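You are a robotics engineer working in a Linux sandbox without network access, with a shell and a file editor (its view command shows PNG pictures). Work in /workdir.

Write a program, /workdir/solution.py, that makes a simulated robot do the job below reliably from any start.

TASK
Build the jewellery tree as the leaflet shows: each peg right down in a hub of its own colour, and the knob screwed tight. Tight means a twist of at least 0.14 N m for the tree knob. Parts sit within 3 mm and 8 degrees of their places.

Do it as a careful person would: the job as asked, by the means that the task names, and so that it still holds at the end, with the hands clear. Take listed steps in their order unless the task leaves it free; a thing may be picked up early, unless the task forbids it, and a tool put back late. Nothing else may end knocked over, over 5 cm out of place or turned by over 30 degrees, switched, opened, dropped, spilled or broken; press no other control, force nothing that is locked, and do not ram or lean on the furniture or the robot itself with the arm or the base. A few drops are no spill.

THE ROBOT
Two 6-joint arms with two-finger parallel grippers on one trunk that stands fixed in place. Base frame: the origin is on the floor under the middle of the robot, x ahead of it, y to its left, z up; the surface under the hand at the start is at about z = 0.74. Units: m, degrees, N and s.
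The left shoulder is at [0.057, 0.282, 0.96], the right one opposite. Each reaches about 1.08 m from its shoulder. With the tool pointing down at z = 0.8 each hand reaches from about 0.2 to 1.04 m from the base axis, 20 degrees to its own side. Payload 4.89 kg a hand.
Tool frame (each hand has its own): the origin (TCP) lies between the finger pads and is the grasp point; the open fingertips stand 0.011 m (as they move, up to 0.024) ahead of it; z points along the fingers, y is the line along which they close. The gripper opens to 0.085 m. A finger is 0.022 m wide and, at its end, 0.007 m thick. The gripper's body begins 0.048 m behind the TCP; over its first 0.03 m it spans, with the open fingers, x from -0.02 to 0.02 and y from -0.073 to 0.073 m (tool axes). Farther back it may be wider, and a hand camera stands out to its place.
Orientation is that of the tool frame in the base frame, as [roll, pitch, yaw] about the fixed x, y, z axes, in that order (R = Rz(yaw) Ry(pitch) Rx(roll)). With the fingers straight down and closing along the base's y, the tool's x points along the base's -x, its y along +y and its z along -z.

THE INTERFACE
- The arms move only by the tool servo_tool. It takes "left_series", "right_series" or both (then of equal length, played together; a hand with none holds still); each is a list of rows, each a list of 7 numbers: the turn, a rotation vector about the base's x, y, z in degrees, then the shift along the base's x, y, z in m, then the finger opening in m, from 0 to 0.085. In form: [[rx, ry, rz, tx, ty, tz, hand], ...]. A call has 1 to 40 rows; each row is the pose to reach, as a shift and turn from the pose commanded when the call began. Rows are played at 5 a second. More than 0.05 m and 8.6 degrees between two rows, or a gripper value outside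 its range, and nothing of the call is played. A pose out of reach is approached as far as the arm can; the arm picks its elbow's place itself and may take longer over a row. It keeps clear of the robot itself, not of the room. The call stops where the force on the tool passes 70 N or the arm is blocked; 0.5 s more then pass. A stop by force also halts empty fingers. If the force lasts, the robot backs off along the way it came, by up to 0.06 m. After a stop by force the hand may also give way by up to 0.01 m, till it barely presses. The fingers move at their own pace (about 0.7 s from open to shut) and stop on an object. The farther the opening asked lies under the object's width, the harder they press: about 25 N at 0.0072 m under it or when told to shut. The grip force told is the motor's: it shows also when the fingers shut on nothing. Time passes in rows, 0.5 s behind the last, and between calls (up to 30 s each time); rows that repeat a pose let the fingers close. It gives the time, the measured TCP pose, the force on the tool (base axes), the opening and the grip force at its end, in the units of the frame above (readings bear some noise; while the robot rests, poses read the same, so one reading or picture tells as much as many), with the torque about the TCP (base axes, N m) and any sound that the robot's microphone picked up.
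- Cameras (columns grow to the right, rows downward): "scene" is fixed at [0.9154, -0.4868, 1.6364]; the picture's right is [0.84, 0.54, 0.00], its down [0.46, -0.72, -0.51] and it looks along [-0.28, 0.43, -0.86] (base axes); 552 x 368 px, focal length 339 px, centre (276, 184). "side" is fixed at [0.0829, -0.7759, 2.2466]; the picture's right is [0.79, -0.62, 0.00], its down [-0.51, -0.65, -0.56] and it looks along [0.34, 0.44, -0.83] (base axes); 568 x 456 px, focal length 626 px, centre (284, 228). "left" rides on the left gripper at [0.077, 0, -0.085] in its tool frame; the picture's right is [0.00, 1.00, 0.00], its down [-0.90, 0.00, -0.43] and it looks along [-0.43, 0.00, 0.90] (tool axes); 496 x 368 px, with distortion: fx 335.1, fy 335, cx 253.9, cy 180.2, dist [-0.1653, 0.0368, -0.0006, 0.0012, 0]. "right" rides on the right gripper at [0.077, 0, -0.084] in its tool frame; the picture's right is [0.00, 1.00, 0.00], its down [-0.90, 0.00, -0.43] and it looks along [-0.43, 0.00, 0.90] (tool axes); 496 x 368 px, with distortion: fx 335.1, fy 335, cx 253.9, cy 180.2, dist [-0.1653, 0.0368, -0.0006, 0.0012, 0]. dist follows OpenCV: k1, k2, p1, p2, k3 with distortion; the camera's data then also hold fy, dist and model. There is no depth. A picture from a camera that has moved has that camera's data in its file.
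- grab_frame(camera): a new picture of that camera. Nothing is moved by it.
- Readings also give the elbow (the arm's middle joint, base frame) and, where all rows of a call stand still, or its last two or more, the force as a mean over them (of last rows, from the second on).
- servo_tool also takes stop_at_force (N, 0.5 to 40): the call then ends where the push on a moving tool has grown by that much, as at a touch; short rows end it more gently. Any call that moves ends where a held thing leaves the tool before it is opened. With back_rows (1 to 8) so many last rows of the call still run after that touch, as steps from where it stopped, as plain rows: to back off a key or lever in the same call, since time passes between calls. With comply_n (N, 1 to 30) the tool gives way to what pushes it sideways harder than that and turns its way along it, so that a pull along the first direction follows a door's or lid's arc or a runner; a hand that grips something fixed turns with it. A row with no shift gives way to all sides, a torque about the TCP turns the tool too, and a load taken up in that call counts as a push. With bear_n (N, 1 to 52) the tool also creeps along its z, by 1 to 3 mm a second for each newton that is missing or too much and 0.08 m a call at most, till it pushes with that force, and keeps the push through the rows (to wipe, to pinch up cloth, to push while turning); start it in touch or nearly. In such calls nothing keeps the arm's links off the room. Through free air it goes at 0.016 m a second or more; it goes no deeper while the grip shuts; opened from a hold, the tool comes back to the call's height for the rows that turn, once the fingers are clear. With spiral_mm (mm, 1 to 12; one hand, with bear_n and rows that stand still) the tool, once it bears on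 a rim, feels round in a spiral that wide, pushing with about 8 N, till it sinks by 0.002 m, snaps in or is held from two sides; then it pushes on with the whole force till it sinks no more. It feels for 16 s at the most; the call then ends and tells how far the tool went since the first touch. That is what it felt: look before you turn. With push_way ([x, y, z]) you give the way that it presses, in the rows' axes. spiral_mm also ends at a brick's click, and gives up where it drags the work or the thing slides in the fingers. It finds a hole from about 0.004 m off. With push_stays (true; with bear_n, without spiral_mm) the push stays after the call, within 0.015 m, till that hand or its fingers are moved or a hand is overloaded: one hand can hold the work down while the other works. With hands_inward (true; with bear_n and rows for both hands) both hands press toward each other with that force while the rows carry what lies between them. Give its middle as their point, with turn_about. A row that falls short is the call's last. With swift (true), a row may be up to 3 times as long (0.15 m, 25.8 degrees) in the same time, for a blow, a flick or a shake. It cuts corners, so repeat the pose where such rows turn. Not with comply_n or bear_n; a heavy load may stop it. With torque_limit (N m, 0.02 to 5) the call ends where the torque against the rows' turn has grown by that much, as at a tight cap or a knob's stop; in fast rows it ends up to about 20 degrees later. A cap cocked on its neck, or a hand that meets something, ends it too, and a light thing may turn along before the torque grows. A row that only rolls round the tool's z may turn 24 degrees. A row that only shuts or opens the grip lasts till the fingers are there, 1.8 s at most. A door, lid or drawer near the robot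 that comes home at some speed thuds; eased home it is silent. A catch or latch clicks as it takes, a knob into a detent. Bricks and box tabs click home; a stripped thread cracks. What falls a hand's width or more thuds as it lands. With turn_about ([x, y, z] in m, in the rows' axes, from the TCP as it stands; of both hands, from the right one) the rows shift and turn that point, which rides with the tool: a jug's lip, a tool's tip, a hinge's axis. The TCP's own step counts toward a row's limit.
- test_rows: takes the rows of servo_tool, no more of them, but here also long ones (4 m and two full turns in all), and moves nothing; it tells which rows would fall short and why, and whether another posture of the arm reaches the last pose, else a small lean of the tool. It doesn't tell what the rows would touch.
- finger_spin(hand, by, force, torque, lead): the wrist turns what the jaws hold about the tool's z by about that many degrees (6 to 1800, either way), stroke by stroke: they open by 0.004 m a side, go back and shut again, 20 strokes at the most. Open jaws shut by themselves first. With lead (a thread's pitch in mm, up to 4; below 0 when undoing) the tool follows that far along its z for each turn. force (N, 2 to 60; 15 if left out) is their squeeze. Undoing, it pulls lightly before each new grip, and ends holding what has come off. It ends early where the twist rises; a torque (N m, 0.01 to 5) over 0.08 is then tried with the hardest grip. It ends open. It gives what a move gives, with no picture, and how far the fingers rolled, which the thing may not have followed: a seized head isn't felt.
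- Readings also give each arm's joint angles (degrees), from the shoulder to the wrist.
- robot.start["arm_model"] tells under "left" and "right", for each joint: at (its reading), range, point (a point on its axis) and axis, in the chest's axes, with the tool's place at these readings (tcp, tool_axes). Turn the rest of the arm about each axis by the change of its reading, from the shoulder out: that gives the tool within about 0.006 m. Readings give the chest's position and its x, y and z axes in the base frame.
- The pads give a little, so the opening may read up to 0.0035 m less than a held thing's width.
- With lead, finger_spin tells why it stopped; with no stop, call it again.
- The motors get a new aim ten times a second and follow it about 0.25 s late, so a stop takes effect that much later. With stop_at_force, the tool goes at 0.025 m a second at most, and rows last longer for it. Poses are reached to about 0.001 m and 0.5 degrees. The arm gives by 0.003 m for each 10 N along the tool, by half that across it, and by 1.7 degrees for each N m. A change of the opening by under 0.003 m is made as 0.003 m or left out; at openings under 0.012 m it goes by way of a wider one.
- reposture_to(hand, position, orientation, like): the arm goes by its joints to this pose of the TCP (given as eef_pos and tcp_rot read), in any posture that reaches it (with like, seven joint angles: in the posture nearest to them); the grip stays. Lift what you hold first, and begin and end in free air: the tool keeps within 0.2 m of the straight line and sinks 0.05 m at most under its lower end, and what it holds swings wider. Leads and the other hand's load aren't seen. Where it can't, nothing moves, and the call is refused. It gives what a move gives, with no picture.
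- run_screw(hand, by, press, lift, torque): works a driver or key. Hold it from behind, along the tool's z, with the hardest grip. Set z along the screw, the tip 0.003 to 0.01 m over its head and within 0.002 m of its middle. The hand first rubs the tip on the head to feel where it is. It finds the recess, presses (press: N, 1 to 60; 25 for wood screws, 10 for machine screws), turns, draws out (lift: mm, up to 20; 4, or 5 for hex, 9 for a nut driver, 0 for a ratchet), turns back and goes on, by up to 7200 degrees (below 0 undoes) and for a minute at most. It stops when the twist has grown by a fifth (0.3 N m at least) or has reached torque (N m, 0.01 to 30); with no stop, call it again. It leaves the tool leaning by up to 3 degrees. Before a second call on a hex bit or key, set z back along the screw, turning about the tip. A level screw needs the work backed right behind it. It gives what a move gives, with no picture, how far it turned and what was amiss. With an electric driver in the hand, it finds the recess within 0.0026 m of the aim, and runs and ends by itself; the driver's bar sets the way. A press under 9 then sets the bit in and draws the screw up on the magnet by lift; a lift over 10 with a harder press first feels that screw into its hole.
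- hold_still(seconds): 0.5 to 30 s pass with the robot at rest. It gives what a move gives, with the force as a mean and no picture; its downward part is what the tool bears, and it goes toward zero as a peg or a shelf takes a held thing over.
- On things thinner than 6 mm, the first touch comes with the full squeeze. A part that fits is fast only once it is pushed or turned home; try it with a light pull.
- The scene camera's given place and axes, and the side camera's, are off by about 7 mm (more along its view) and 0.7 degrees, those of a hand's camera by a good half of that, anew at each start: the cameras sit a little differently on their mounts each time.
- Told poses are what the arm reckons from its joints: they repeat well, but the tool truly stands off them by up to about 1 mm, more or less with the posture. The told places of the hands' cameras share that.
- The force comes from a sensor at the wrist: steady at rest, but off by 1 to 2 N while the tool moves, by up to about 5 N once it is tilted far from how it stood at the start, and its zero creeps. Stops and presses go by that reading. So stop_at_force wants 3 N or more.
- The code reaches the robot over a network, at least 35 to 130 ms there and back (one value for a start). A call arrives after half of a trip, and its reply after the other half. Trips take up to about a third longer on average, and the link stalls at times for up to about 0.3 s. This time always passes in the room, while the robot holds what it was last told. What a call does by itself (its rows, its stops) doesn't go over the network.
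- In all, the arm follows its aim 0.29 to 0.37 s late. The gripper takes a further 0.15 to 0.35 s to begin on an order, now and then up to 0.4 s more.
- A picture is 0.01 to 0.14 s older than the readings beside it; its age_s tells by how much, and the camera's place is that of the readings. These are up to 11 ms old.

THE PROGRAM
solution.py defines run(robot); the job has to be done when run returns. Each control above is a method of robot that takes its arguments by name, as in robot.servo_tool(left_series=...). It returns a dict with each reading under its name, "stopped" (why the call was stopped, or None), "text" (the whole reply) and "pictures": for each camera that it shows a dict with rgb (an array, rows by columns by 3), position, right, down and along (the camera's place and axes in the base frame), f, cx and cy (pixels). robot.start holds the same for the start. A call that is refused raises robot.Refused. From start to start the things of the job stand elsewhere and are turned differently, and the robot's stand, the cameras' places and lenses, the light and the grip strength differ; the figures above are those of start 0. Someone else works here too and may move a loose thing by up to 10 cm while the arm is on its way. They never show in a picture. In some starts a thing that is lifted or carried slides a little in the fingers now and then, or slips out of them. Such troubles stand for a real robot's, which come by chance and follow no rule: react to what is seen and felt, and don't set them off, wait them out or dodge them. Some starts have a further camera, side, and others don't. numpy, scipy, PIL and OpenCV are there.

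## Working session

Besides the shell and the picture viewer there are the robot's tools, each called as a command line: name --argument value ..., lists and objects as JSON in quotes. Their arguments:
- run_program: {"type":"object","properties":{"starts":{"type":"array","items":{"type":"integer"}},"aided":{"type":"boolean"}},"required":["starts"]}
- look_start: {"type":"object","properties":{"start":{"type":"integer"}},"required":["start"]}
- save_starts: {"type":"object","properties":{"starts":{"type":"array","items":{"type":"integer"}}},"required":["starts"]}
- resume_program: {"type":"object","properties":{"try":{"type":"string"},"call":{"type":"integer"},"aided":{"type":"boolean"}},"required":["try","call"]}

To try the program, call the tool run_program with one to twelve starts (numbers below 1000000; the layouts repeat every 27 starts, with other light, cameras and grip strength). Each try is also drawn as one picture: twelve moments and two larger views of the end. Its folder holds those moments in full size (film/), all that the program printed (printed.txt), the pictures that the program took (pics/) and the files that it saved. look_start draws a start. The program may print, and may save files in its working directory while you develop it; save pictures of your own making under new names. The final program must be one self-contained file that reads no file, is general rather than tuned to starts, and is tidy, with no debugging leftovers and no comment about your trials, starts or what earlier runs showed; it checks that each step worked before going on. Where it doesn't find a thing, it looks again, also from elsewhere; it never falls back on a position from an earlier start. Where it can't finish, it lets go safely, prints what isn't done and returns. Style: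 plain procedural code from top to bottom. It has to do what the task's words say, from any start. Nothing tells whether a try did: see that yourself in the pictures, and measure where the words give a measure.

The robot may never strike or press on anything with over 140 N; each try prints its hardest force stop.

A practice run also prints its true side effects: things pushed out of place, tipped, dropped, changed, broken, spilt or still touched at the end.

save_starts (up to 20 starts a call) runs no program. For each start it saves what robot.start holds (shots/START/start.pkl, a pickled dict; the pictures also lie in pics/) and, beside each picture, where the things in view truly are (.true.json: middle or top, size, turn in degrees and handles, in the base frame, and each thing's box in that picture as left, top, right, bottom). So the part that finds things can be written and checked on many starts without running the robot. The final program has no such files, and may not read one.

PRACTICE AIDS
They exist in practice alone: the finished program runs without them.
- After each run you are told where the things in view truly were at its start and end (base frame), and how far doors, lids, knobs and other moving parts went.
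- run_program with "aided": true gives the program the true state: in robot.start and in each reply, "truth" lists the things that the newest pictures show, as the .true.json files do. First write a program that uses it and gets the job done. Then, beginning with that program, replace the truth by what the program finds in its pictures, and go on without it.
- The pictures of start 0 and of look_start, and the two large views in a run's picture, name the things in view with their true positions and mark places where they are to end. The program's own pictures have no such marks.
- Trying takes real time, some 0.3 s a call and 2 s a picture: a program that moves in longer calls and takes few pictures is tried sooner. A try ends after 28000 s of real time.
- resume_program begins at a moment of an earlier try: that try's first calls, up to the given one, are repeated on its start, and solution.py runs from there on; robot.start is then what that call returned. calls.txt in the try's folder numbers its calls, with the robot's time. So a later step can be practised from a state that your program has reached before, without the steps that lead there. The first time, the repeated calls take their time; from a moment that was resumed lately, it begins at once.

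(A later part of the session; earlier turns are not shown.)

```bash
cd /workdir && cat src/p8_planning.py && cat src/p2_shapes.py
```

```text
# ---------------------------------------------------------------- choosing grips and places

HOVER = 0.075
FOOT_LIFTS = (0.014, 0.055)
LOWEST_SIGHT = 40.0         # from the tool's z, of what the camera sees well past the hand

# A grip: the fingers' tilt from the part's axis, whether the camera is toward the part's upper end, how far the
# fingertips reach past the axis and their height along it (on a peg, from its middle), and a cost.
# A cost of None marks a grip that is only good for shifting the part to a handier place.
GRIPS = dict(
    foot=[(48, False, 0.008, 0.195, 0), (36, False, 0.008, 0.215, 0.3), (62, False, 0.008, 0.195, 0.3)],
    dish=[(45, False, 0.008, 0.017, 0), (36, False, 0.008, 0.0155, 0.3), (20, False, 0.004, 0.013, None), (0, False, 0, 0.01, None),
          (30, True, 0.006, 0.015, None)],
    spacer=[(45, False, 0.008, 0.018, 0), (36, False, 0.008, 0.018, 0.3), (52, False, 0.007, 0.023, 0.4), (45, False, 0, 0.015, 0.8),
            (0, False, 0, 0.014, None), (20, False, 0.004, 0.016, None), (35, True, 0.007, 0.018, None), (90, False, 0.007, 0.02, None)],
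    hub=[(45, False, 0.008, 0.022, 0), (36, False, 0.008, 0.02, 0.3), (52, False, 0.007, 0.023, 0.4),
         (0, False, 0, 0.014, None), (20, False, 0.004, 0.017, None), (35, True, 0.007, 0.02, None), (90, False, 0.01, 0.017, None),
         (135, False, 0.008, 0.017, None), (135, True, 0.008, 0.017, None), (180, False, 0, 0.024, None)],
    knob=[(0, False, 0, 0.004, 0), (25, False, 0.004, 0.008, None), (45, False, 0.003, 0.011, None), (40, True, 0.003, 0.011, None)],
    peg=[(48, True, 0.0006, -0.007, 0), (41, True, -0.0005, -0.005, 0.25), (57, True, 0.002, -0.0055, 0.2),
         (66, True, 0.002, -0.003, 0.5), (76, True, 0.0025, -0.002, 0.8), (90, True, 0.004, 0, 1.2),
         *[(tilt, flip, reach, along, None) for flip in (True, False)
           for tilt, reach, along in ((90, 0.007, 0), (90, 0.004, 0), (70, 0.004, -0.005), (115, 0.003, 0.006), (120, -0.0013, 0.006))]])


def grip_pose(kind, grip, spin=None):
    """The tool's pose in the part's frame, with the fingers coming from the bearing spin."""
    tilt, flip, reach, height, _ = grip
    spin = spins(kind)[0] if spin is None else spin
    R = pointing(spin, tilt) @ turn(Z, 180 * flip)
    height += bounds(kind)[0][2] * (family(kind) == 'peg')
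    return frame(R, reach * heading(spin) + height * Z - fingertip(WIDTH[family(kind)]) * R[:, 2])


def spins(kind, pose=np.eye(4)):
    """The bearings about a part's axis from which it may be taken."""
    if family(kind) in ('hub', 'foot'):
        return np.arange(0, 360, 90) + SOCKET_BEARING.get(kind.split()[0], 45) - 45
    if abs(pose[2, 2]) > 0.7:
        return np.arange(0, 360, 15)
    return bearing(-pose[2, :3]) + np.array([0, -5, 5, -10, 10, -17, 17, -30, 30])


def backed(tool, by):
    """A pose drawn back from a grip, partly along the fingers and partly upward."""
    return shifted(tool, by * unit(Z - tool[..., :3, 2]))


def strain(hand, ways, gap, load=None, skip=()):
    """A cost for each series of poses: high near other things and near the joints' limits, infinite beyond."""
    joints = joints_for(hand, ways).reshape(len(ways), -1, 6)
    joints[~(np.ptp(joints, axis=1) < 120).all(1)] = np.nan
    room = clearance(hand, joints, gap, load, skip).reshape(len(ways), -1)
    margin = np.minimum(joints - JOINT_LOW, JOINT_HIGH - joints).min(1)
    cost = (0.004 / (room.clip(0) + 0.001)).mean(1) + ((1 - margin / 25).clip(0) ** 2).sum(1)
    return np.where(room.min(1) > 0.0008, cost, np.inf)


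def best_take(hand, thing, grip):
    """The cheapest way to use a grip on a thing where it lies: cost, the thing's pose, the tool's pose in it."""
    kind, poses = thing['kind'], [thing['pose']]
    if kind == 'spacer':
        poses.append(thing['pose'] @ frame(turn(Y, 180), HEIGHT[kind] * Z))
    options = [(pose, grip_pose(kind, grip, spin)) for pose in poses for spin in spins(kind, pose)]
    tools = np.array([pose @ own for pose, own in options])
    ways = np.stack([backed(tools, by) for by in (0, 0.012, 0.035, HOVER)] + [shifted(tools, 0.04 * Z)], 1)
    cost = strain(hand, ways, LOOSE_GAP[family(kind)], skip=[thing] if kind == 'dish' else [])      # the dish is hollow
    cost += 0.6 * np.abs(tools[:, 2, 1]) + 0.1 * np.abs(tools[:, 1, 1] - 1)
    failures = sum(norm((tools - failed) * (1, 1, 1, 15), axis=(1, 2)) < 0.35 for failed in thing.get('failed grips', ()))
    cost += np.where(failures < 2, failures, np.inf)
    closed = np.flatnonzero(np.isfinite(cost))
    cost[closed[clearance(hand, joints_for(hand, tools[closed]), WIDTH[family(kind)], skip=[thing]) < 0.0008]] = np.inf
    return (cost.min(), *options[cost.argmin()])


def stack_top():
    return sum(HEIGHT.get(family(t['kind']), 0) for t in on_tree())


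def seat_for(kind, slot, spin, anchor):
    """Where a part is to end. The anchor is the pose of its hub for a peg, else that of the foot."""
    if family(kind) == 'peg':
        return anchor @ socket(kind.split()[0], slot) @ frame(turn(Z, spin), -SOCKET_DEPTH * Z)
    return anchor @ frame(turn(Z, spin), stack_top() * Z)


def anchor_for(kind):
    return the(kind.split()[0] + ' hub' if family(kind) == 'peg' else 'foot')


def entrance(kind, seat):
    """The shift from a part's seat back to where it is just clear of the socket or the rod."""
    return (SOCKET_DEPTH + 0.003) * seat[:3, 2] if family(kind) == 'peg' else (TABLE + ROD_TOP + 0.004 - seat[2, 3]) * Z


def sighting_poses(kind, tool):
    """Poses beside the entrance from which the camera sees past the fingers; for a peg, far enough back to see its hub."""
    ways = dict(peg=((-0.06, 0.04), (0.06, 0.062)), knob=((-0.06, 0.05), (0.06, 0.05)))
    poses = [shifted(tool, up * Z + aside * tool[:3, 1]) for aside, up in ways.get(family(kind), ((-0.03, 0.025), (0.03, 0.025)))]
    if family(kind) == 'peg':
        beyond = [(CAMERA - apply(inverse(T), middle(anchor_for(kind)))) @ turn(Y, -LOWEST_SIGHT) @ X for T in poses]
        poses = [T @ frame(p=max(over, 0) * np.array([-0.45, 0, -1])) for T, over in zip(poses, beyond)]
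    return poses


def best_seat(hand, kind, in_hand, avoid=()):
    """The cheapest way to bring a part that sits so in the hand to its place: cost, socket and spin."""
    anchor = anchor_for(kind)['pose']
    if family(kind) == 'peg':
        taken_slots = [t['slot'] for t in fitted(kind)]
        level = bearing(-inverse(in_hand)[:3, 2] * (-1, -1, 0))
        options = [(slot, roll - level) for slot in range(4) if slot not in taken_slots for roll in (0, -12, 12, -25, 25, -40, 40, -55, 55)]
    else:
        options = [(0, spin) for spin in range(0, 360, 90 if family(kind) == 'hub' else 15)]
    ways = []
    for slot, spin in options:
        seat = seat_for(kind, slot, spin, anchor)
        tool, way = seat @ inverse(in_hand), entrance(kind, seat)
        ways.append([*(shifted(tool, f * way) for f in (0, 0.2, 0.5, 1)), *sighting_poses(kind, shifted(tool, way)),
                     backed(tool, 0.03), backed(tool, HOVER)])
    ways = np.array(ways)
    cost = strain(hand, ways, LOOSE_GAP[family(kind)]) + 0.5 * np.abs(ways[:, 0, 2, 1])
    cost += [1.5 * sum(slot == s and abs((spin - a + 180) % 360 - 180) < 8 for s, a in avoid) for slot, spin in options]
    return (cost.min(), *options[cost.argmin()])


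def useful_grips(kind):
    """The hands and grips with which a part can be brought to its place, the cheapest first."""
    found = [(grip[4] + best_seat(hand, kind, inverse(grip_pose(kind, grip)))[0], hand, grip)
             for hand in HANDS for grip in GRIPS[family(kind)] if grip[4] is not None]
    return sorted([f for f in found if f[0] < np.inf], key=lambda f: f[0])


def best_fetch(candidates, useful):
    """The cheapest take of one of these things with one of the useful grips: hand, thing, its pose, the tool's in it."""
    best = (np.inf, None)
    for cost, hand, grip in useful:
        for thing in candidates if cost < best[0] else ():
            extra, pose, own = best_take(hand, thing, grip)
            best = min(best, (cost + extra, (hand, thing, pose, own)), key=lambda b: b[0])
    return best[1]


def room_at(spots, skip):
    """The distance from each spot on the table to the nearest thing that is not to be skipped."""
    others = [apply(t['pose'], shape_beads(t['kind'])[::3, :3]) for t in things if not any(t is s for s in skip)]
    return cKDTree(np.concatenate(others)[:, :2]).query(spots)[0]


def table_spots(margin):
    spots = GRID[::10, ::10].reshape(-1, 2)
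    return spots[inside_worktop(spots) > margin]


def farther_reach(spots):
    """The distance to each spot from the farther shoulder."""
    return np.hypot(spots[:, 0] - SHOULDER[0], np.abs(spots[:, 1]) - SHOULDER[1])


def resting_places(thing):
    """Poses in which a part could be put down: a peg in a free notch of a rack, anything on a free spot."""
    kind, places = thing['kind'], []
    if family(kind) == 'peg':
        pegs, length = [middle(t) for t in things if family(t['kind']) == 'peg'], PEG_LENGTH[kind.split()[0]]
        for yaw, rack, y in itertools.product((0, 180), [t for t in things if family(t['kind']) == 'rack'], RACK_NOTCHES):
            notch = rack['pose'] @ frame(turn(Z, yaw), (0, y, RACK_HEIGHT))
            fits = 0.44 * PEG_LENGTH[rack['kind'].split()[0]] + 0.035 < length
            if fits and min(norm(notch[:3, 3] - p) for p in pegs) > 0.025:
                places.append(notch @ frame(turn(Y, 90), -length / 2 * X))
    spots = table_spots(0.01)
    room = room_at(spots, [thing])
    worth = np.minimum(room, 0.1) - 0.1 * norm(spots - middle(thing)[:2], axis=1) - 0.3 * (farther_reach(spots) - 0.78).clip(0)
    worth[room < norm(bounds(kind)[1]) + 0.01] = -np.inf
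    ways = [T for T, _ in rests(kind) if T[2, 2] > -0.5][family(kind) == 'peg':]
    for _ in range(14):
        if worth.max() == -np.inf:
            break
        spot = spots[worth.argmax()]
        worth[norm(spots - spot, axis=1) < 0.07] = -np.inf
        for T in ways:
            yaws = (0, 45) if T[2, 2] > 0.9 else (0, -45, 45, -90, 90, 180)
            centred = shifted(T, -apply(T, bounds(kind)[0]) * (1, 1, 0))
            places += [frame(turn(Z, yaw), (*spot, 0)) @ centred for yaw in yaws]
    return sorted(places, key=lambda T: T[2, 2] < 0.9)


def best_shift(thing, handy):
    """How to take a thing and where to put it so that it lies handy: the take, and the new pose."""
    takes = [(*best_take(hand, thing, grip), hand, grip) for hand in HANDS for grip in GRIPS[family(thing['kind'])]]
    takes = sorted([t for t in takes if t[0] < np.inf], key=lambda t: t[0])
    here = thing['pose']
    try:
        for thing['pose'] in resting_places(thing) if takes else ():
            if handy(thing):
                for _, pose, own, hand, grip in takes:
                    cost, there, own_there = best_take(hand, thing, grip)
                    if cost < np.inf:
                        return (hand, thing, pose, own), there @ own_there @ inverse(own)
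    finally:
        thing['pose'] = here
    return None


def building_sites(reach):
    """Poses for the foot within this reach of both shoulders and with room around it; none where it stands well."""
    foot = the('foot')
    spots = np.r_[[foot['pose'][:2, 3]], table_spots(0.05)]
    room = room_at(spots, on_tree())
    worth = np.minimum(room, 0.12) - (farther_reach(spots) - reach).clip(0) - 0.03 * norm(spots - spots[0], axis=1)
    worth[0] += 0.035
    worth[1:][room[1:] < FOOT_RADIUS + 0.012] = -np.inf
    return [frame(foot['pose'][:3, :3], (*spots[k], TABLE)) for k in np.argsort(-worth)[:8] if worth[k] > worth[0]]


def best_foot_move(reach):
    """The hand, its pose in the foot's frame, the site and the lift for moving the foot; None where it can stay."""
    here = the('foot')['pose']
    for site in building_sites(reach):
        options = []
        for hand, grip, spin, swing, lift in itertools.product(HANDS, GRIPS['foot'], spins('foot'), (0, -20, 20), FOOT_LIFTS):
            own, there = grip_pose('foot', grip, spin), site @ frame(turn(Z, swing))
            ends = np.array([[backed(T @ own, by) for T in (here, there) for by in (0, HOVER)]])
            carry = shifted(np.r_[[here @ own], between(here @ own, there @ own, 11)], lift * Z)
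            cost = strain(hand, ends, LOOSE_GAP['foot'], skip=on_tree())[0]
            if cost < np.inf:
                cost += strain(hand, carry[None], WIDTH['foot'], {'kind': 'foot', 'in hand': inverse(own)}, on_tree())[0]
            options.append((cost + grip[4] + 0.01 * abs(swing) + 8 * lift, hand, own, there, lift))
        cost, *move = min(options, key=lambda option: option[0])
        if cost < np.inf:
            return move
    return None


def stays_handy(thing):
    """Whether a hand could still take a loose part when all pegs are in."""
    height = HEIGHT['foot'] + HEIGHT['dish'] - HEIGHT['hub']
    for colour in TIERS:
        height += HEIGHT['hub'] + HEIGHT['spacer']
        centre, half = bounds(colour + ' peg')
        for slot in range(4):
            pose = seat_for(colour + ' peg', slot, 0, shifted(the('foot')['pose'], height * Z))
            furniture.append(block(apply(pose, centre), half + 0.005, pose[:3, :3]))
    free = best_fetch([thing], [(0, hand, grip) for hand in HANDS for grip in GRIPS[family(thing['kind'])] if grip[4] is not None])
    furniture.clear()
    return bool(free)


def best_prod(peg):
    """The hand and the pose in which its shut fingertips touch the ball of a peg, steeper than the peg's axis."""
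    inward, options = -peg['pose'][:3, 2], []
    centre = apply(peg['pose'], shape(peg['kind'])[1]['a'])
    for hand, pitch, swing, flip in itertools.product(HANDS, (38, 28, 18), (0, -20, 20), (0, 180)):
        R = pointing(bearing(inward) + swing, pitch) @ turn(Z, flip)
        touch = frame(R, centre - (BALL_RADIUS + fingertip(0)) * R[:, 2])
        way = np.array([[shifted(touch, by * inward) for by in (-0.03, 0, peg['proud'] + 0.004)]])
        options.append((strain(hand, way, 0.0, skip=[peg])[0] + 0.02 * (38 - pitch + abs(swing)), hand, touch))
    cost, hand, touch = min(options, key=lambda option: option[0])
    if cost == np.inf:
        raise Trouble(f'a {peg["kind"]} stands proud where no hand reaches it')
    return hand, touch
# ---------------------------------------------------------------- the kit, as in the leaflet

TABLE = 0.74
TIERS = ('teal', 'pink', 'yellow')
STEPS = ['dish'] + [kind for c in TIERS for kind in ['spacer', c + ' hub'] + 4 * [c + ' peg']] + ['knob']
PEG_LENGTH = dict(teal=0.11, pink=0.09, yellow=0.07)
SOCKET_BEARING = dict(teal=45, pink=0, yellow=45)       # from a face of the square bore
SOCKET_MOUTH = np.array([0.0283, 0.0, 0.0212])
SOCKET_RISE = 40.0
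SOCKET_DEPTH = 0.0173
PEG_RADIUS, BALL_RADIUS = 0.005, 0.0073
RACK_HEIGHT = 0.019                                     # of a peg's axis on its rack
RACK_NOTCHES = (-0.064, -0.02, 0.02, 0.064)
FOOT_RADIUS, ROD_SHOULDER, ROD_TOP = 0.0675, 0.2515, 0.268
HEIGHT = dict(foot=0.022, dish=0.024, spacer=0.036, hub=0.034, knob=0.026)
WIDTH = dict(foot=0.01, dish=0.0245, spacer=0.0205, hub=0.039, peg=0.01, knob=0.027)        # between the pads
LEAFLET_WIDTH, LEAFLET_LEAN = 0.44, 33.0
THREAD_PITCH = 0.0015
HUB_PLAY = 4.0                                          # either way, about the square rod


def family(kind):
    return kind.split()[-1]


def socket(colour, k):
    """Frame of a hub's socket: the origin in its mouth, z pointing out of it."""
    swing = turn(Z, SOCKET_BEARING[colour] + 90 * k)
    return frame(swing @ turn(Y, 90 - SOCKET_RISE), swing @ SOCKET_MOUTH)


@functools.cache
def shape(kind):
    """The solids of a thing. The origin is the middle of its underside, or a peg's tip; z is its axis."""
    colour, sort = kind.split()[0], family(kind)
    up = lambda z: (0, 0, z)
    quarters = [turn(Z, 90 * k) for k in range(4)]
    if sort == 'foot':
        a, neck = 0.0049, ROD_SHOULDER + 0.0042
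        solids = [cone(up(0), up(HEIGHT['foot']), FOOT_RADIUS, sides=4), block(up(ROD_SHOULDER / 2), (a, a, ROD_SHOULDER / 2)),
                  cone(up(ROD_SHOULDER), up(neck), a, 0.0033, rims=(0, 0), sides=0),
                  cone(up(neck), up(ROD_TOP - 0.0015), 0.0036, rims=(0, 0), sides=10),
                  cone(up(ROD_TOP - 0.0015), up(ROD_TOP), 0.0036, 0.0028, rims=(0, 1), sides=0)]
        for R in quarters:
            solids += [crease(R @ (a, a, 0.03), R @ (a, a, ROD_SHOULDER), 50),
                       crease(R @ (a, -0.9 * a, ROD_SHOULDER), R @ (a, 0.9 * a, ROD_SHOULDER), 12),
                       crease(R @ (a, a, ROD_SHOULDER), R @ (0.0027, 0.0027, neck), 3)]
        return solids
    if sort == 'square':
        a = 0.0049
        return [block(up(-0.0002), (a, a, 0.0002))] + [crease(R @ (a, -0.85 * a, 0), R @ (a, 0.85 * a, 0), 14) for R in quarters]
    if sort == 'dish':
        return [cone(up(0.0005), up(0.0117), 0.02, 0.0466, rims=(0, 1), sides=0),
                cone(up(0), up(HEIGHT['dish']), 0.012, rims=(0, 1), sides=6), ring(up(HEIGHT['dish']), Z, 0.0074)]
    if sort == 'spacer':
        return [cone(up(0), up(HEIGHT['spacer']), 0.0103, sides=16),
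                ring(up(0), Z, 0.0073), ring(up(HEIGHT['spacer']), Z, 0.0073)]
    if sort == 'knob':
        return [cone(up(0), up(0.017), 0.0138), cone(up(0.017), up(0.0222), 0.0138, 0.0102, rims=(0, 1), sides=2),
                cone(up(0.0222), up(HEIGHT['knob']), 0.0102, 0.003, rims=(0, 0), sides=2)]
    if sort == 'hub':
        top, a = HEIGHT['hub'], 0.0053
        solids = [cone(up(0), up(0.003), 0.017, 0.02, rims=(1, 0), sides=0),
                  cone(up(0.003), up(top - 0.003), 0.02),
                  cone(up(top - 0.003), up(top), 0.02, 0.017, rims=(0, 1), sides=0)]
        for k, R in enumerate(quarters):
            mouth, axis = socket(colour, k)[:3, 3], socket(colour, k)[:3, 2]
            solids += [cone(mouth - 0.016 * axis, mouth, 0.00815, rims=(0, 1)), ring(mouth, axis, 0.0052)]
            solids += [crease(R @ (a, -0.8 * a, z), R @ (a, 0.8 * a, z), 5) for z in (0, top)]
        return solids
    if sort == 'leaflet':
        w, lean = LEAFLET_WIDTH / 2, turn(Y, LEAFLET_LEAN)
        return [block(lean @ (0.055, 0, 0.16), (0.062, w + 0.008, 0.16), lean)]
    length = PEG_LENGTH[colour]
    if sort == 'peg':
        return [cone(up(0), up(length - BALL_RADIUS), PEG_RADIUS, rims=(1, 0), sides=24),
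                ball(up(length - BALL_RADIUS), BALL_RADIUS)]
    if sort == 'rack':
        solids = [block(up(0.0025), (0.3 * length, 0.086, 0.0025))]
        for x in (-0.22 * length, 0.22 * length):
            solids.append(block((x, 0, 0.007), (0.0047, 0.082, 0.007)))
            solids += [block((x, y, 0.016), (0.0047, half, 0.003))
                       for y, half in ((-0.0765, 0.0055), (-0.042, 0.015), (0, 0.013), (0.042, 0.015), (0.0765, 0.0055))]
        return solids


@functools.cache
def shape_beads(kind):
    return beads(shape(kind))


@functools.cache
def bounds(kind):
    """Middle and half sizes of the box round a thing, in its own frame."""
    b = shape_beads(kind)
    low, high = (b[:, :3] - b[:, 3:]).min(0), (b[:, :3] + b[:, 3:]).max(0)
    return (low + high) / 2, (high - low) / 2


def middle(thing):
    return apply(thing['pose'], bounds(thing['kind'])[0])
```

```bash
cd /workdir && cat src/p1_geometry.py && cat src/p4_motion.py
```

```text
"""Builds the jewellery tree: dish, three tiers of spacer, hub and four pegs, then the knob.

Parts are found by fitting their shapes to the hand cameras' pictures. Every move is planned
against a model of the arm, the hand and the things on the table. Units: m, degrees, N.
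"""
import functools
import itertools
import math

import cv2
import numpy as np
from scipy.ndimage import map_coordinates
from scipy.sparse.csgraph import dijkstra
from scipy.spatial import cKDTree
from scipy.spatial.transform import Rotation

X, Y, Z = np.eye(3)
norm = np.linalg.norm


# ---------------------------------------------------------------- frames and solids

def unit(v):
    v = np.asarray(v, float)
    return v / np.maximum(norm(v, axis=-1, keepdims=True), 1e-12)


def turn(axis, degrees):
    return Rotation.from_rotvec(np.asarray(axis, float) * degrees, degrees=True).as_matrix()


def turn_of(R):
    return Rotation.from_matrix(R).as_rotvec(degrees=True)


def heading(degrees):
    return np.array([math.cos(math.radians(degrees)), math.sin(math.radians(degrees)), 0.0])


def bearing(v):
    return math.degrees(math.atan2(v[1], v[0]))


def frame(R=np.eye(3), p=(0, 0, 0)):
    T = np.eye(4)
    T[:3, :3], T[:3, 3] = R, p
    return T


def nudge(x):
    return frame(turn(x[3:6], 1), x[:3])


def inverse(T):
    return frame(T[:3, :3].T, -T[:3, :3].T @ T[:3, 3])


def apply(T, P):
    return np.asarray(P) @ T[:3, :3].T + T[:3, 3]


def shifted(T, by):
    T = np.array(T)
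    T[..., :3, 3] += by
    return T


def pointing(yaw, pitch=0.0):
    """Tool axes with the fingers down, then swung by pitch toward the heading yaw."""
    return turn(Z, yaw) @ turn(Y, -pitch) @ np.diag([-1.0, 1.0, -1.0])


def cone(a, b, ra, rb=None, rims=(1, 1), sides=8):
    """rims: which end circles show as edges; sides: edge points along each flank."""
    a, b = np.array(a, float), np.array(b, float)
    return dict(form='cone', a=a, b=b, axis=unit(b - a), length=norm(b - a),
                ra=ra, rb=ra if rb is None else rb, rims=rims, sides=sides)


def ball(centre, r):
    return dict(form='ball', a=np.array(centre, float), ra=r)


def block(centre, half, R=np.eye(3)):
    return dict(form='block', a=np.array(centre, float), half=np.array(half, float), R=R)


def ring(centre, axis, r):
    """A circular edge without a body."""
    return dict(form='ring', a=np.array(centre, float), axis=np.array(axis, float), ra=r)


def crease(a, b, points=8):
    """A straight edge without a body."""
    return dict(form='crease', a=np.array(a, float), b=np.array(b, float), sides=points)


def circle(centre, axis, r, points):
    u = unit(np.cross(axis, X if abs(axis[0]) < 0.8 else Y))
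    v = np.cross(axis, u)
    angle = np.linspace(0, 2 * np.pi, points, endpoint=False)[:, None]
    return centre + r * (np.cos(angle) * u + np.sin(angle) * v), np.cos(angle) * v - np.sin(angle) * u


def distance(solids, P):
    """Signed distance from each point to the nearest solid."""
    best = np.full(len(P), np.inf)
    for s in solids:
        o = P - s['a']
        if s['form'] == 'ball':
            best = np.minimum(best, norm(o, axis=1) - s['ra'])
            continue
        if s['form'] == 'block':
            out = np.abs(o @ s['R']) - s['half']
        elif s['form'] == 'cone':
            h = o @ s['axis']
            r = np.sqrt(np.maximum(np.einsum('ij,ij->i', o, o) - h * h, 0))
            out = np.c_[r - np.interp(h, [0, s['length']], [s['ra'], s['rb']]), np.maximum(-h, h - s['length'])]
        else:
            continue
        best = np.minimum(best, norm(np.maximum(out, 0), axis=1) + np.minimum(out.max(1), 0))
    return best


def beads(solids):
    """Rows of x, y, z, radius: balls that fill the solids, with points on their corners and rims."""
    rows = []

    def add(P, r):
        rows.append(np.c_[P, np.broadcast_to(r, len(P))])

    for s in solids:
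        if s['form'] == 'ball':
            add([s['a']], s['ra'])
        elif s['form'] == 'block':
            r = s['half'].min()
            ticks = [np.linspace(r - h, h - r, 1 + math.ceil(2 * (h - r) / max(r, 0.005) - 0.2)) for h in s['half']]
            add(s['a'] + np.array(list(itertools.product(*ticks))) @ s['R'].T, r)
            add(s['a'] + np.array(list(itertools.product(*[(-h, h) for h in s['half']]))) @ s['R'].T, 0.0)
        elif s['form'] == 'cone':
            r = min(s['ra'], s['rb'], s['length'] / 2)
            add(s['a'] + np.outer(np.linspace(r, s['length'] - r, math.ceil(s['length'] / max(r, 0.004))), s['axis']), r)
            for centre, radius in ((s['a'], s['ra']), (s['b'], s['rb'])):
                add(circle(centre, s['axis'], radius, 8 + int(500 * radius))[0], 0.0)
    return np.concatenate(rows)


def ray_depth(solids, eye, dirs, shrink=0.0):
    """How far each ray from the eye runs before it meets a solid."""
    best = np.full(len(dirs), np.inf)
    with np.errstate(divide='ignore', invalid='ignore'):
        for s in solids:
            o = eye - s['a']
            if s['form'] == 'ball':
                m = -dirs @ o
                t = m - np.sqrt(m * m - o @ o + (s['ra'] - shrink) ** 2)
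            elif s['form'] == 'block':
                o, d = o @ s['R'], dirs @ s['R']
                t1, t2 = (shrink - s['half'] - o) / d, (s['half'] - shrink - o) / d
                t = np.minimum(t1, t2).max(1)
                t = np.where(t < np.maximum(t1, t2).min(1), t, np.nan)
            elif s['form'] == 'cone':
                slope = (s['rb'] - s['ra']) / s['length']
                oz, dz = o @ s['axis'], dirs @ s['axis']
                r = s['ra'] - shrink + slope * oz
                A, B, C = 1 - dz * dz * (1 + slope ** 2), dirs @ o - (oz + r * slope) * dz, o @ o - oz * oz - r * r
                root = np.sqrt(B * B - A * C)
                t = np.full(len(dirs), np.nan)
                for q in ((-B - root) / A, (-B + root) / A):
                    t = np.fmin(t, np.where(np.abs(oz + q * dz - s['length'] / 2) < s['length'] / 2 - shrink, q, np.nan))
                for h in (shrink, s['length'] - shrink):
                    q = (h - oz) / dz
                    t = np.fmin(t, np.where(A * q * q + 2 * B * q + C < 0, q, np.nan))
            else:
                continue
            best = np.fmin(best, np.where(t > 0, t, np.nan))
    return best


def contours(solids, eye):
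    """Points and tangents of all edges and flanks of the solids as seen from the eye."""
    parts = []

    def round_edge(centre, axis, r):
        parts.append(circle(centre, axis, r, 24 if r < 0.0095 else 48 if r < 0.03 else 96))

    def straight_edge(a, b, n):
        parts.append((a + np.outer((np.arange(n) + 0.5) / n, b - a), np.tile(unit(b - a), (n, 1))))

    for s in solids:
        o = eye - s['a']
        if s['form'] == 'ring':
            round_edge(s['a'], s['axis'], s['ra'])
        elif s['form'] == 'crease':
            straight_edge(s['a'], s['b'], s['sides'])
        elif s['form'] == 'ball':
            q = s['ra'] ** 2 / (o @ o)
            round_edge(s['a'] + o * q, unit(o), s['ra'] * math.sqrt(max(1 - q, 0)))
        elif s['form'] == 'cone':
            for centre, r, shown in zip((s['a'], s['b']), (s['ra'], s['rb']), s['rims']):
                if shown:
                    round_edge(centre, s['axis'], r)
            h = o @ s['axis']
            radial = o - h * s['axis']
            cos = (s['ra'] + (s['rb'] - s['ra']) * h / s['length']) / max(norm(radial), 1e-9)
            if s['sides'] and abs(cos) < 1:
                sideways = math.sqrt(1 - cos * cos) * np.cross(s['axis'], unit(radial))
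                for n in (cos * unit(radial) + sideways, cos * unit(radial) - sideways):
                    straight_edge(s['a'] + s['ra'] * n, s['b'] + s['rb'] * n, s['sides'])
    return np.concatenate([p for p, _ in parts]), np.concatenate([t for _, t in parts])


# ---------------------------------------------------------------- what is known, and moving

link = {}           # the robot's interface
arms = {}           # per hand: measured pose, joints, opening and force; its camera; what it holds
things = []         # each has a kind, a pose and a place: 'table', 'tree', or the hand that holds it
furniture = []      # solids that never move
ROOMY = 0.05        # clearances are not told apart beyond this
PARKED = dict(left=frame(pointing(0), (0.45, 0.5, 1.12)), right=frame(pointing(0), (0.45, -0.5, 1.12)))


class Trouble(Exception):
    """A step went wrong; it can be tried again after a new look."""


def the(kind):
    return next(t for t in things if t['kind'] == kind)


def loose(kind):
    return [t for t in things if t['kind'] == kind and t['place'] == 'table']


def fitted(kind):
    return [t for t in things if t['kind'] == kind and t['place'] == 'tree']


def on_tree():
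    return [t for t in things if t['place'] == 'tree']


def forget(*gone):
    things[:] = [t for t in things if not any(t is g for g in gone)]


def next_part():
    """The first part in the leaflet's order that is not on the tree."""
    return next((kind for k, kind in enumerate(STEPS) if len(fitted(kind)) <= STEPS[:k].count(kind)), None)


def inside_worktop(spots):
    """How far each spot lies inside the stretch of table over which the kit was laid out."""
    return np.array([cv2.pointPolygonTest(link['worktop'], (float(x), float(y)), True) for x, y in spots])


def twist(seen, pose, period=360):
    """By how much a thing as seen is turned about the vertical from this pose."""
    return (bearing(seen[:3, 0]) - bearing(pose[:3, 0]) + period / 2) % period - period / 2


def move_tree(part, seen):
    """Moves the whole tree so that this part of it stands as seen. Within its play, a hub turns with its pegs alone."""
    foot, centre, spin = the('foot'), part['pose'][:3, 3] * (1, 1, 0), twist(seen, part['pose'])
    for thing in on_tree():
        rides = part is foot or abs(spin) > 2 * HUB_PLAY or thing['kind'].split()[0] == part['kind'].split()[0]
        thing['pose'] = frame(turn(Z, spin * rides), (*seen[:2, 3], 0)) @ shifted(thing['pose'], -centre)
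    lag = twist(seen, foot['pose'], 90)
    foot['pose'] = foot['pose'] @ frame(turn(Z, lag - np.clip(lag, -HUB_PLAY, HUB_PLAY)))


def carry_along(hand):
    held = arms[hand]['held']
    if held and held['kind'] == 'foot':
        move_tree(held, arms[hand]['pose'] @ held['in hand'])
    elif held:
        held['pose'] = arms[hand]['pose'] @ held['in hand']


def take_readings(reply):
    for hand in HANDS:
        axes = Rotation.from_euler('xyz', reply[hand + '_tcp_rot'], degrees=True).as_matrix()
        arms[hand].update(pose=frame(axes, reply[hand + '_eef_pos']), gap=reply[hand + '_finger_gap'],
                          joints=np.delete(reply[hand + '_joint angles'], 2),
                          force=np.array(reply.get(hand + '_mean force', reply[hand + '_ft_force'])))
        carry_along(hand)


def clearance(hand, joints, gap, load=None, skip=(), parked=True):
    """For a series of joint angles: how far arm, hand and load stay from all else, with the other arm parked or not."""
    joints = np.reshape(joints, (-1, 6))
    room = np.full(len(joints), -1.0)
    reached = ~np.isnan(joints[:, 0])
    if not reached.any():
        return room
    T, limb, limb_radius = arm_pose(hand, joints[reached])
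    tool = hand_beads(round(gap, 3))
    tool = np.c_[tool[:, :3], tool[:, 3] + 0.06 * (norm(tool[:, :3], axis=1) - 0.035).clip(0, 0.12)]
    if load:
        b = shape_beads(load['kind'])
        tool = np.r_[tool, np.c_[apply(load['in hand'], b[:, :3]), b[:, 3]]]
    P = np.concatenate([limb, tool[:, :3] @ T[:, :3, :3].transpose(0, 2, 1) + T[:, None, :3, 3]], 1)
    radius = np.r_[limb_radius + 0.007, tool[:, 3]]
    least = np.minimum(P[..., 2] - TABLE - radius, ROOMY).min(1)
    least = np.minimum(least, (0.72 - np.abs(P[..., 1]) - radius).min(1))
    least = np.minimum(least, P[:, len(limb_radius):, 0].min(1) - 0.2)

    other = 'left' if hand == 'right' else 'right'
    other_tool, other_limb, other_radius = arm_pose(other, joints_for(other, PARKED[other]) if parked else arms[other]['joints'])
    coarse = radius > 0.016
    for centres, radii, mine in ((other_limb, other_radius + 0.03, coarse),
                                 (apply(other_tool[0], [[(0, 0, -0.05), (0, 0, -0.12)]]), np.full(2, 0.13), coarse),
                                 (limb[:, :12], limb_radius[:12], coarse & (np.arange(len(radius)) >= len(limb_radius)))):
        apart = norm(P[:, mine, None] - centres[:, None], axis=-1) - radius[mine, None] - radii
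        least = np.minimum(least, apart.min((1, 2)))

    low, high = (P - radius[:, None]).min(1) - ROOMY, (P + radius[:, None]).max(1) + ROOMY
    obstacles = [(np.eye(4), [s], s['a'], np.abs(s['R']) @ s['half']) for s in furniture]
    obstacles += [(t['pose'], shape(t['kind']), middle(t), np.abs(t['pose'][:3, :3]) @ bounds(t['kind'])[1])
                  for t in things if t['place'] not in HANDS and not any(t is s for s in skip)]
    for pose, solids, centre, half in obstacles:
        rows = np.flatnonzero(((centre + half > low) & (centre - half < high)).all(1))
        if len(rows):
            i, j = np.nonzero((np.abs(P[rows] - centre) - half).max(2) < radius + least[rows, None].clip(0))
            np.minimum.at(least, rows[i], distance(solids, apply(inverse(pose), P[rows[i], j])) - radius[j])
    room[reached] = least
    return room


def between(A, B, steps):
    """Poses along the straight way from A to B, without A."""
    swing = turn_of(B[:3, :3] @ A[:3, :3].T)
    return np.array([frame(turn(swing, f) @ A[:3, :3], A[:3, 3] + f * (B - A)[:3, 3])
                     for f in np.arange(1, steps + 1) / steps])


def play(hand, poses, opening=None, **limits):
    """Moves the hand through the poses. Tells whether one of the limits ended the move."""
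    arm = arms[hand]
    arm['opening'] = arm['opening'] if opening is None else opening
    poses = list(poses)
    while poses:
        rows = []
        while poses and len(rows) < 40:
            swing = turn_of(poses[0][:3, :3] @ arm['pose'][:3, :3].T)
            if rows and norm(swing) > 160:
                break
            rows.append([float(v) for v in (*swing, *(poses.pop(0) - arm['pose'])[:3, 3], arm['opening'])])
        reply = link['robot'].servo_tool(**{hand + '_series': rows}, **limits)
        take_readings(reply)
        check_hold(hand, reply)
        if reply['stopped'] and not (limits and 'as was asked' in reply['stopped']):
            raise Trouble(f'the {hand} arm stopped: {reply["stopped"]}')
        if reply['stopped']:
            return True
    return False


def check_hold(hand, reply):
    held = arms[hand]['held']
    if held and ('left the tool' in (reply['stopped'] or '') or arms[hand]['gap'] < 0.65 * WIDTH[family(held['kind'])]):
        arms[hand]['held'] = None
        if held['kind'] != 'foot':
            forget(held)
        set_fingers(hand, LOOSE_GAP[family(held['kind'])])
        raise Trouble(f'the {held["kind"]} slipped out of the {hand} hand')


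def glide(hand, goal, step=0.01, rest=0, **limits):
    """A straight move."""
    start = arms[hand]['pose']
    steps = max(norm((goal - start)[:3, 3]) / step, norm(turn_of(goal[:3, :3] @ start[:3, :3].T)) / min(400 * step, 7), 1)
    return play(hand, [*between(start, goal, math.ceil(steps))] + [goal] * rest, **limits)


def settle_at(hand, goal, within):
    """A short straight move, corrected until the measured pose is the goal."""
    for _ in range(3):
        if norm((goal - arms[hand]['pose'])[:3, 3]) > within:
            glide(hand, goal, step=0.008, rest=1)


def set_fingers(hand, opening):
    play(hand, [arms[hand]['pose']] * 2, opening)


def find_path(hand, goal):
    """The quickest clear way to a pose through a handful of stepping poses, as rows to play."""
    arm = arms[hand]
    gap = arm['gap'] if arm['held'] else arm['opening']
    rod = next((t['pose'][:3, 3] for t in things if t['kind'] == 'foot'), np.zeros(3))
    stones = [goal, PARKED[hand]]
    for end in (arm['pose'], goal):
        away = unit((apply(end, (0, 0, -0.04)) - rod) * (1, 1, 0))
        ways = [up * Z + out * away for up in (0, 0.04, 0.1, 0.18, 0.28) for out in (0, 0.06, 0.15) if up or out]
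        ways += [-back * end[:3, 2] for back in (0.03, 0.08)]
        stones += [shifted(end, way) for way in ways]
        for pull in (0, 0.12, 0.25):
            spot = end[:3, 3] + pull * unit(PARKED[hand][:3, 3] - end[:3, 3])
            stones += [frame(pointing(bearing(np.cross(end[:3, 1], Z))), (*spot[:2], z)) for z in (0.95, 1.13)]
    nodes = np.r_[[arm['joints']], joints_for(hand, stones)]
    room = clearance(hand, nodes, gap, arm['held'], parked=False)
    if room[1] < 0:
        return None
    nodes = nodes[(room > 0.012) | (np.arange(len(nodes)) < 2)]
    sweep = np.abs(nodes[:, None] - nodes[None]) @ np.radians([0.8, 0.7, 0.5, 0.3, 0.25, 0.1])
    cost, legs = sweep + 0.08, {}
    if arm['held']:
        cost += 10 * (-inside_worktop(arm_pose(hand, nodes)[0][:, :2, 3])).clip(0)
    for _ in range(250):
        length, before = dijkstra(cost, indices=0, return_predecessors=True)
        if np.isinf(length[1]):
            return None
        route = [1]
        while route[0] != 0:
            route.insert(0, before[route[0]])
        for a, b in itertools.pairwise(route):
            if (a, b) not in legs:
                joints = np.linspace(nodes[a], nodes[b], 2 + int(sweep[a, b] / 0.015))
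                free, T = clearance(hand, joints, gap, arm['held'], parked=False), arm_pose(hand, joints)[0]
                near_ends = [r - 0.002 + 0.2 * norm((T - end)[:, :3, 3], axis=1) for r, end in zip(room, (arm['pose'], goal))]
                if (free < np.minimum(np.minimum(*near_ends), 0.015)).any():
                    cost[a, b] = 0
                    break
                legs[a, b] = paced(hand, joints, T, free)
        else:
            return [T for leg in itertools.pairwise(route) for T in legs[leg]]
    return None


def paced(hand, joints, T, free):
    """Spaces the rows of a leg: slow where there is little room, and with a halt at its end."""
    step = np.clip(0.9 * np.minimum(free[1:], free[:-1]), 0.01, 0.04)
    swing = norm(turn_of(T[1:, :3, :3] @ T[:-1, :3, :3].transpose(0, 2, 1)), axis=1)
    time = np.r_[0, np.cumsum(np.maximum(norm(np.diff(T[:, :3, 3], axis=0), axis=1) / step, swing / np.minimum(300 * step, 7.5)))]
    ticks = np.r_[np.linspace(0, time[-1], math.ceil(time[-1]) + 1)[1:], time[-1]]
    return arm_pose(hand, np.stack([np.interp(ticks, time, q) for q in joints.T], 1))[0]


def travel(hand, goal):
    """A planned move. The other arm is parked first."""
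    for mover, pose in [(h, PARKED[h]) for h in HANDS if h != hand] + [(hand, goal)]:
        if mover == hand or norm((arms[mover]['pose'] - pose)[:3, 3]) > 0.02:
            rows = find_path(mover, pose)
            if rows is None:
                raise Trouble(f'no clear way for the {mover} arm')
            play(mover, rows)
    link['busy'] = hand
```

```bash
cd /workdir && ls runs | tail -20 && grep -h "socket" runs/028_start15/log.txt | cut -c1-150 | tail -40
```

```text
025_start15
025_start17
025_start18
025_start20
025_start21
025_start23
025_start25
025_start26
026_start32
026_start34
026_start40
026_start50
026_start51
027_start30
027_start31
027_start53
027_start61
027_start78
028_start15
028_start2
socket yellow 0 3.083 (0.9221 0 106) (45.45 0.9115) [1.32 -0.15 -0] 
socket yellow 1 0.4157 (0.8172 0 100) (33.07 0.8144) [0.1434 0.0485 -0] 
socket yellow 2 3.516 (0.9188 0 106) (44.39 0.9018) [0.7627 -0.1168 -0] 
socket yellow 3 0.9614 (0.779 0 102) (28.45 0.764) [-0.0694 0.0133 -0] 
socket yellow 0 3.021 (0.5337 0 106) (7.585 0.5628) [1.142 0.0024 0] 
socket yellow 1 -1.509 (0.8348 0.01247 98) (32.79 0.825) [0.5926 -0.1268 -0] 
socket yellow 2 0.3079 (0.4408 0.06554 102) (-1.639 0.4779) [0.6813 0.0374 0] 
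socket yellow 3 0.7533 (0.8284 0.08333 102) (34.69 0.8229) [0.4567 0.0508 -0] 
socket yellow 0 2.873 (0.8995 0 106) (43.04 0.8892) [1.137 -0.153 0] 
socket yellow 1 0.6619 (0.8127 0 102) (32.4 0.8038) [-0.3639 0.0008 -0] 
socket yellow 2 3.417 (0.853 0 106) (38.11 0.8437) [0.6172 -0.1049 -0] 
socket yellow 3 0.8624 (0.8374 0 102) (34.42 0.8213) [-0.1457 -0.1088 -0] 
socket yellow 0 2.877 (0.9461 0 106) (47.71 0.9344) [1.42 -0.15 -0] 
socket yellow 1 0.502 (0.8154 0 99) (32.41 0.8129) [0.0177 -0.0711 -0] 
socket yellow 2 3.584 (0.9438 0 106) (47.04 0.9263) [1.033 -0.1031 0] 
socket yellow 3 0.7772 (0.798 0.0833 102) (30.65 0.7826) [0.0908 -0.0221 0] 
socket yellow 0 2.896 (0.5285 0.06917 106) (7.772 0.561) [1.103 -0.0942 -0] 
socket yellow 1 -1.636 (0.8539 0.01383 98) (35.38 0.8508) [0.3998 -0.1348 0] 
socket yellow 2 3.629 (0.5943 0 106) (11.44 0.5985) [1.207 0.0478 0] 
socket yellow 3 0.6502 (0.8623 0.07643 102) (38.23 0.8574) [-0.0666 0.0618 -0] 
socket yellow 0 2.814 (0.4922 0.08199 106) (4.116 0.528) [-0.7445 -0.1561 0] 
socket yellow 1 0.3153 (0.8315 0 102) (35.1 0.8356) [0.348 -0.0478 0] 
socket yellow 2 3.262 (0.535 0.08328 106) (4.505 0.5315) [1.08 0.0119 -0] 
socket yellow 3 -1.306 (0.8646 0 98) (36.29 0.8549) [-0.1375 -0.0286 0] 
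socket yellow 0 2.249 (0.9226 0 102) (42.9 0.9048) [1.165 0.0437 0] 
socket yellow 1 0.5651 (0.7088 0 101) (22.08 0.7086) [-0.1114 -0.1304 -0] 
socket yellow 2 3.367 (0.9041 0 106) (42.83 0.8873) [0.996 -0.1252 -0] 
socket yellow 3 0.8257 (0.7418 0.09052 102) (24.96 0.7275) [0.1629 -0.0832 0] 
socket yellow 0 2.558 (0.8666 0 106) (39.34 0.8568) [1.252 -0.1655 0] 
socket yellow 1 0.3615 (0.8644 0 99) (37.27 0.8611) [0.1079 0.0286 -0] 
socket yellow 2 3.17 (0.8656 0 106) (39.45 0.8561) [0.5041 -0.1085 0] 
socket yellow 3 0.8653 (0.8229 0.08333 102) (33.04 0.8071) [-0.2295 -0.1127 -0] 
socket yellow 0 2.363 (0.544 0.06259 104) (7.13 0.5581) [1.077 0.0253 -0] 
socket yellow 1 -1.495 (0.8568 0.01459 98) (34.97 0.8467) [0.2993 -0.0922 0] 
socket yellow 2 3.264 (0.5859 0 106) (11.15 0.5958) [1.087 -0.0028 -0] 
socket yellow 3 0.5755 (0.8523 0.03324 102) (35.94 0.8378) [-0.4206 0.0939 -0] 
socket yellow 0 2.019 (0.5339 0.1428 102) (8.832 0.5709) [1.077 -0.0149 -0] 
socket yellow 1 -1.757 (0.8645 0.01217 98) (35.7 0.8541) [0.5304 -0.1269 0] 
socket yellow 2 2.8 (0.5928 0.07342 106) (10.58 0.5883) [0.7071 0.141 -0] 
socket yellow 3 0.5258 (0.8564 0.08333 102) (37.54 0.8504) [-0.0937 0.06 -0] 
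```

```bash
cd /workdir && cat dev/e30.py dev/e31.py dev/note.py; grep -h "socket" runs/027_start30/log.txt | cut -c1-150 | head -30
```

```text
# experiment: exercise the rarely used paths
_press=press
_cnt={}
def press(hand, seat):
    k=arms[hand]['held']['kind']; n=_cnt[k]=_cnt.get(k,0)+1
    zero, outward = rest_force(hand), seat[:3, 2]
    mouth = shifted(seat @ inverse(arms[hand]['held']['in hand']), SOCKET_DEPTH * outward)
    step = functools.partial(shove, hand, way=-outward, origin=mouth, zero=zero)
    if n==1:
        note('EXP free', anchored(hand, outward, zero))
        return _press(hand, seat)
    depth, push = step(0.004)
    while depth < 0.0045 and push < 7.5:
        depth, push = step(0.0015)
    if depth < 0.003:
        note('EXP rim', anchored(hand, outward, zero)); return False
    while depth < 0.012 and push < 22:
        depth, push = step(min(0.004, 0.014 - depth))
    note('EXP deep', anchored(hand, outward, zero))
    if n==3:
        friction=push
        depth, push = step(0.002)
        while push < 24 and depth < SOCKET_DEPTH + 0.007 and (depth < SOCKET_DEPTH - 0.001 or push < friction + 5):
            depth, push = step(0.002)
    relieve(hand, zero)
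    let_go(hand, 'tree', seat)
    return True
_tighten=tighten
def tighten(hand, needed):
    n=_cnt['knob']=_cnt.get('knob',0)+1
    if n==1:
        spin_knob(hand, 700, torque=0.2); return False
    if n==2:
        spin_knob(hand, 1000, torque=0.2); spin_knob(hand, 500, torque=0.2); return True
    return _tighten(hand, needed)
_mount=mount
def mount(hand):
    k=arms[hand]['held']['kind']; n=_cnt['m'+k]=_cnt.get('m'+k,0)+1
    if k=='pink hub' and n==1:
        foot=the('foot'); foot['pose']=foot['pose']@frame(turn(Z,-12))
        global move_tree
        keep=move_tree
        def mt(part,seen):
            keep(part,seen)
        note('EXP yaw')
    return _mount(hand)


# experiment: parts that slip out on their way
_cnt={}
_travel=travel
import random as _r
def travel(hand, goal):
    held=arms[hand]['held']
    if held and held['kind']!='foot':
        k=held['kind']; n=_cnt[k]=_cnt.get(k,0)+1
        if n==1 and k in _DROP:
            rows=find_path(hand, goal)
            if rows:
                play(hand, rows[:max(1,int(len(rows)*_DROP[k]))])
                note('EXP drop', k, arms[hand]['pose'][:3,3], save=True)
                play(hand, [arms[hand]['pose']]*4, LOOSE_GAP[family(k)])
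                arms[hand]['held']=None; forget(held)
                raise Trouble('dropped '+k)
    return _travel(hand, goal)
_DROP={'dish':0.15,'teal hub':0.2,'teal peg':0.5,'pink peg':0.85,'yellow peg':0.2,'knob':0.2}


import pickle as _pk
np.set_printoptions(precision=2,suppress=True,linewidth=250)
_N=[0]
def _fmt(a):
    if isinstance(a,(float,np.floating)): return '%.4g'%a
    if isinstance(a,(list,tuple)): return '('+' '.join(_fmt(x) for x in a)+')'
    if isinstance(a,np.ndarray): return '['+' '.join(_fmt(round(float(x),2 if np.abs(a).max()>1.3 else 4)) for x in a.ravel())+']'
    return str(a)
def _bare(t): return {k:v for k,v in t.items() if k!='view'}
def note(*a,view=None,show=(),save=False,same=False):
    tag=''
    if same:
        open('log.txt','a').write('%.1f:%.1f/%.0f '%a[1:]); return
    if view is not None or save:
        _N[0]+=1; tag='#%03d'%_N[0]
        views=[] if view is None else view if isinstance(view,list) else [view]
        state=dict(things=[_bare(t) for t in things],show=[i for s in show for i,t in enumerate(things) if t is s],link={k:v for k,v in link.items() if k!='robot'},
                   arms={h:{k:(v if k!='held' else None) for k,v in arms[h].items()} for h in HANDS},
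                   views=[{k:v for k,v in w.items() if k not in('rgb','planes')} for w in views])
        _pk.dump(state,open('n%03d.pkl'%_N[0],'wb'))
    with open('log.txt','a') as f: f.write(' '.join(_fmt(x) for x in a)+' '+tag+'\n')
_mv=make_view
def make_view(hand,picture):
    v=_mv(hand,picture); v['png']=cv2.imencode('.png',np.asarray(picture['rgb'],np.uint8))[1]; return v
_tr=take_readings
def take_readings(reply):
    _tr(reply); link['calls']=link.get('calls',0)+1; link['time']=reply.get('time_s'); link['squeeze']={h:reply[h+'_grasp_force'] for h in HANDS}
_ti=Trouble.__init__
def _init(self,m): _ti(self,m); note('TROUBLE',m,link.get('time'),save=True)
Trouble.__init__=_init
socket teal 0 -0.00132 (0 0 114) (-48.91 0.07321) [-0.0234 -0.0093 0] 
socket teal 1 0.004871 (0 0 114) (-50.97 0.05716) [0.1819 -0.0051 0] 
socket teal 2 0.003344 (0 0 114) (-47.67 0.0804) [-0.2477 -0.0083 0] 
socket teal 3 0.008024 (0 0 114) (-51.1 0.05084) [0.1564 -0.0036 -0] 
socket teal 0 -0.3455 (0.9534 0.166 114) (52.29 0.937) [-0.1033 0.0067 0] 
socket teal 1 -0.08774 (0.9416 0.08387 114) (50.61 0.9254) [0.0807 -0.0239 -0] 
socket teal 2 -0.02931 (0.8971 0 114) (45.27 0.8816) [0.2178 0.0223 -0] 
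socket teal 3 -0.1949 (0.9603 0.03512 114) (52.47 0.9438) [0.1631 0.0253 -0] 
socket pink 0 -0.153 (0.6599 0 106) (17.41 0.652) [-0.5572 -0.2101 0] 
socket pink 1 0.5253 (0.8607 0 106) (38.23 0.8447) [-0.0015 0.0122 0] 
socket pink 2 0.2069 (0.8334 0 106) (35.34 0.818) [-0.0599 -0.0915 0] 
socket pink 3 0.02772 (0.8888 0 106) (41.92 0.8788) [0.4719 -0.0014 0] 
socket yellow 0 0.002654 (0.9929 0.18 102) (50.74 0.9738) [-0.2612 -0.0399 0] 
socket yellow 1 0.1733 (0.962 0.08215 102) (46.9 0.9435) [-0.1623 -0.1426 -0] 
socket yellow 2 -0.06002 (0.9735 0 102) (49.69 0.9682) [0.3058 -0.0394 -0] 
socket yellow 3 0.04681 (0.9574 0.1567 102) (49.98 0.9658) [0.1044 -0.0815 0] 
```

```bash
cd /workdir && cat > tmp/s1.py <<'E'
import re,glob,numpy as np
rows=[]
for f in sorted(glob.glob('runs/02[4-8]_start*/log.txt')):
    for l in open(f):
        m=re.search(r'socket (\w+) (\d) (\S+) \((\S+) (\S+) (\d+)\) \((\S+) (\S+)\)',l)
        if m: rows.append((f[5:-8],m[1],float(m[3]),float(m[4]),float(m[8])))
s=np.array([r[3] for r in rows])
print(np.histogram(s,np.arange(0,1.01,.1))[0])
for r in rows:
    if 0.05<r[3]<0.7 and not r[0].startswith('028'): print(r)
p=np.array([r[2] for r in rows if r[3]>0.5 and not r[0].startswith('028')]); print(len(p),np.percentile(p,[0,1,5,50,95,99,100]))
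# lateral pushes at stops
L=[]
for f in sorted(glob.glob('runs/02[5-8]_start*/log.txt')):
    for l in open(f):
        m=re.search(r'thread (\S+) (\S+) (\w+) \[(.*?)\] \[(.*?)\] \[(.*?)\]',l)
        if m: p=np.array(m[5].split(),float); L.append((float(m[1]),np.hypot(*p[:2]),p[2],m[3]=='True'))
L=np.array(L)
for lo,hi in ((0,.015),(.015,.025),(.025,.035),(.07,.09),(.15,.165),(.165,.3)):
    k=(L[:,0]>lo)&(L[:,0]<hi)&(L[:,3]==0); print(lo,hi,k.sum(),np.percentile(L[k,1],[10,50,75,90,97,100]).round(1),np.percentile(L[k,2],[10,50,90,100]).round(1))
E
python tmp/s1.py
```

```text
[ 52   0   0   0   3  34  35  39 107 138]
('026_start32', 'pink', 0.2903, 0.5449, 0.5348)
('026_start32', 'pink', 0.003915, 0.5536, 0.5508)
('027_start30', 'pink', -0.153, 0.6599, 0.652)
('027_start31', 'yellow', -0.003108, 0.6391, 0.6453)
('027_start78', 'teal', -0.2966, 0.6571, 0.6458)
('027_start78', 'pink', 0.267, 0.5317, 0.5219)
('027_start78', 'pink', 0.0007905, 0.547, 0.5419)
120 [-1.329    -0.833798 -0.639655 -0.093155  0.292015  0.659274  1.152   ]
0 0.015 55 [0.1 0.3 0.5 0.7 0.8 1. ] [-0.2  0.1  0.6  0.8]
0.015 0.025 53 [0.2 0.5 0.9 2.6 3.5 3.8] [-0.1  0.2  1.2  2.1]
0.025 0.035 52 [0.2 0.4 0.7 1.5 2.6 3.1] [-0.3  0.2  1.1  5.3]
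0.07 0.09 42 [0.2 0.5 0.8 2.6 3.5 4.7] [-0.2  0.2  1.1  2.2]
0.15 0.165 21 [0.2 0.3 0.5 0.9 1.6 2.5] [-0.2  0.2  0.7  1.2]
0.165 0.3 21 [0.2 0.4 0.6 0.8 1.5 2.3] [-0.5  0.1  0.7  1.5]
```

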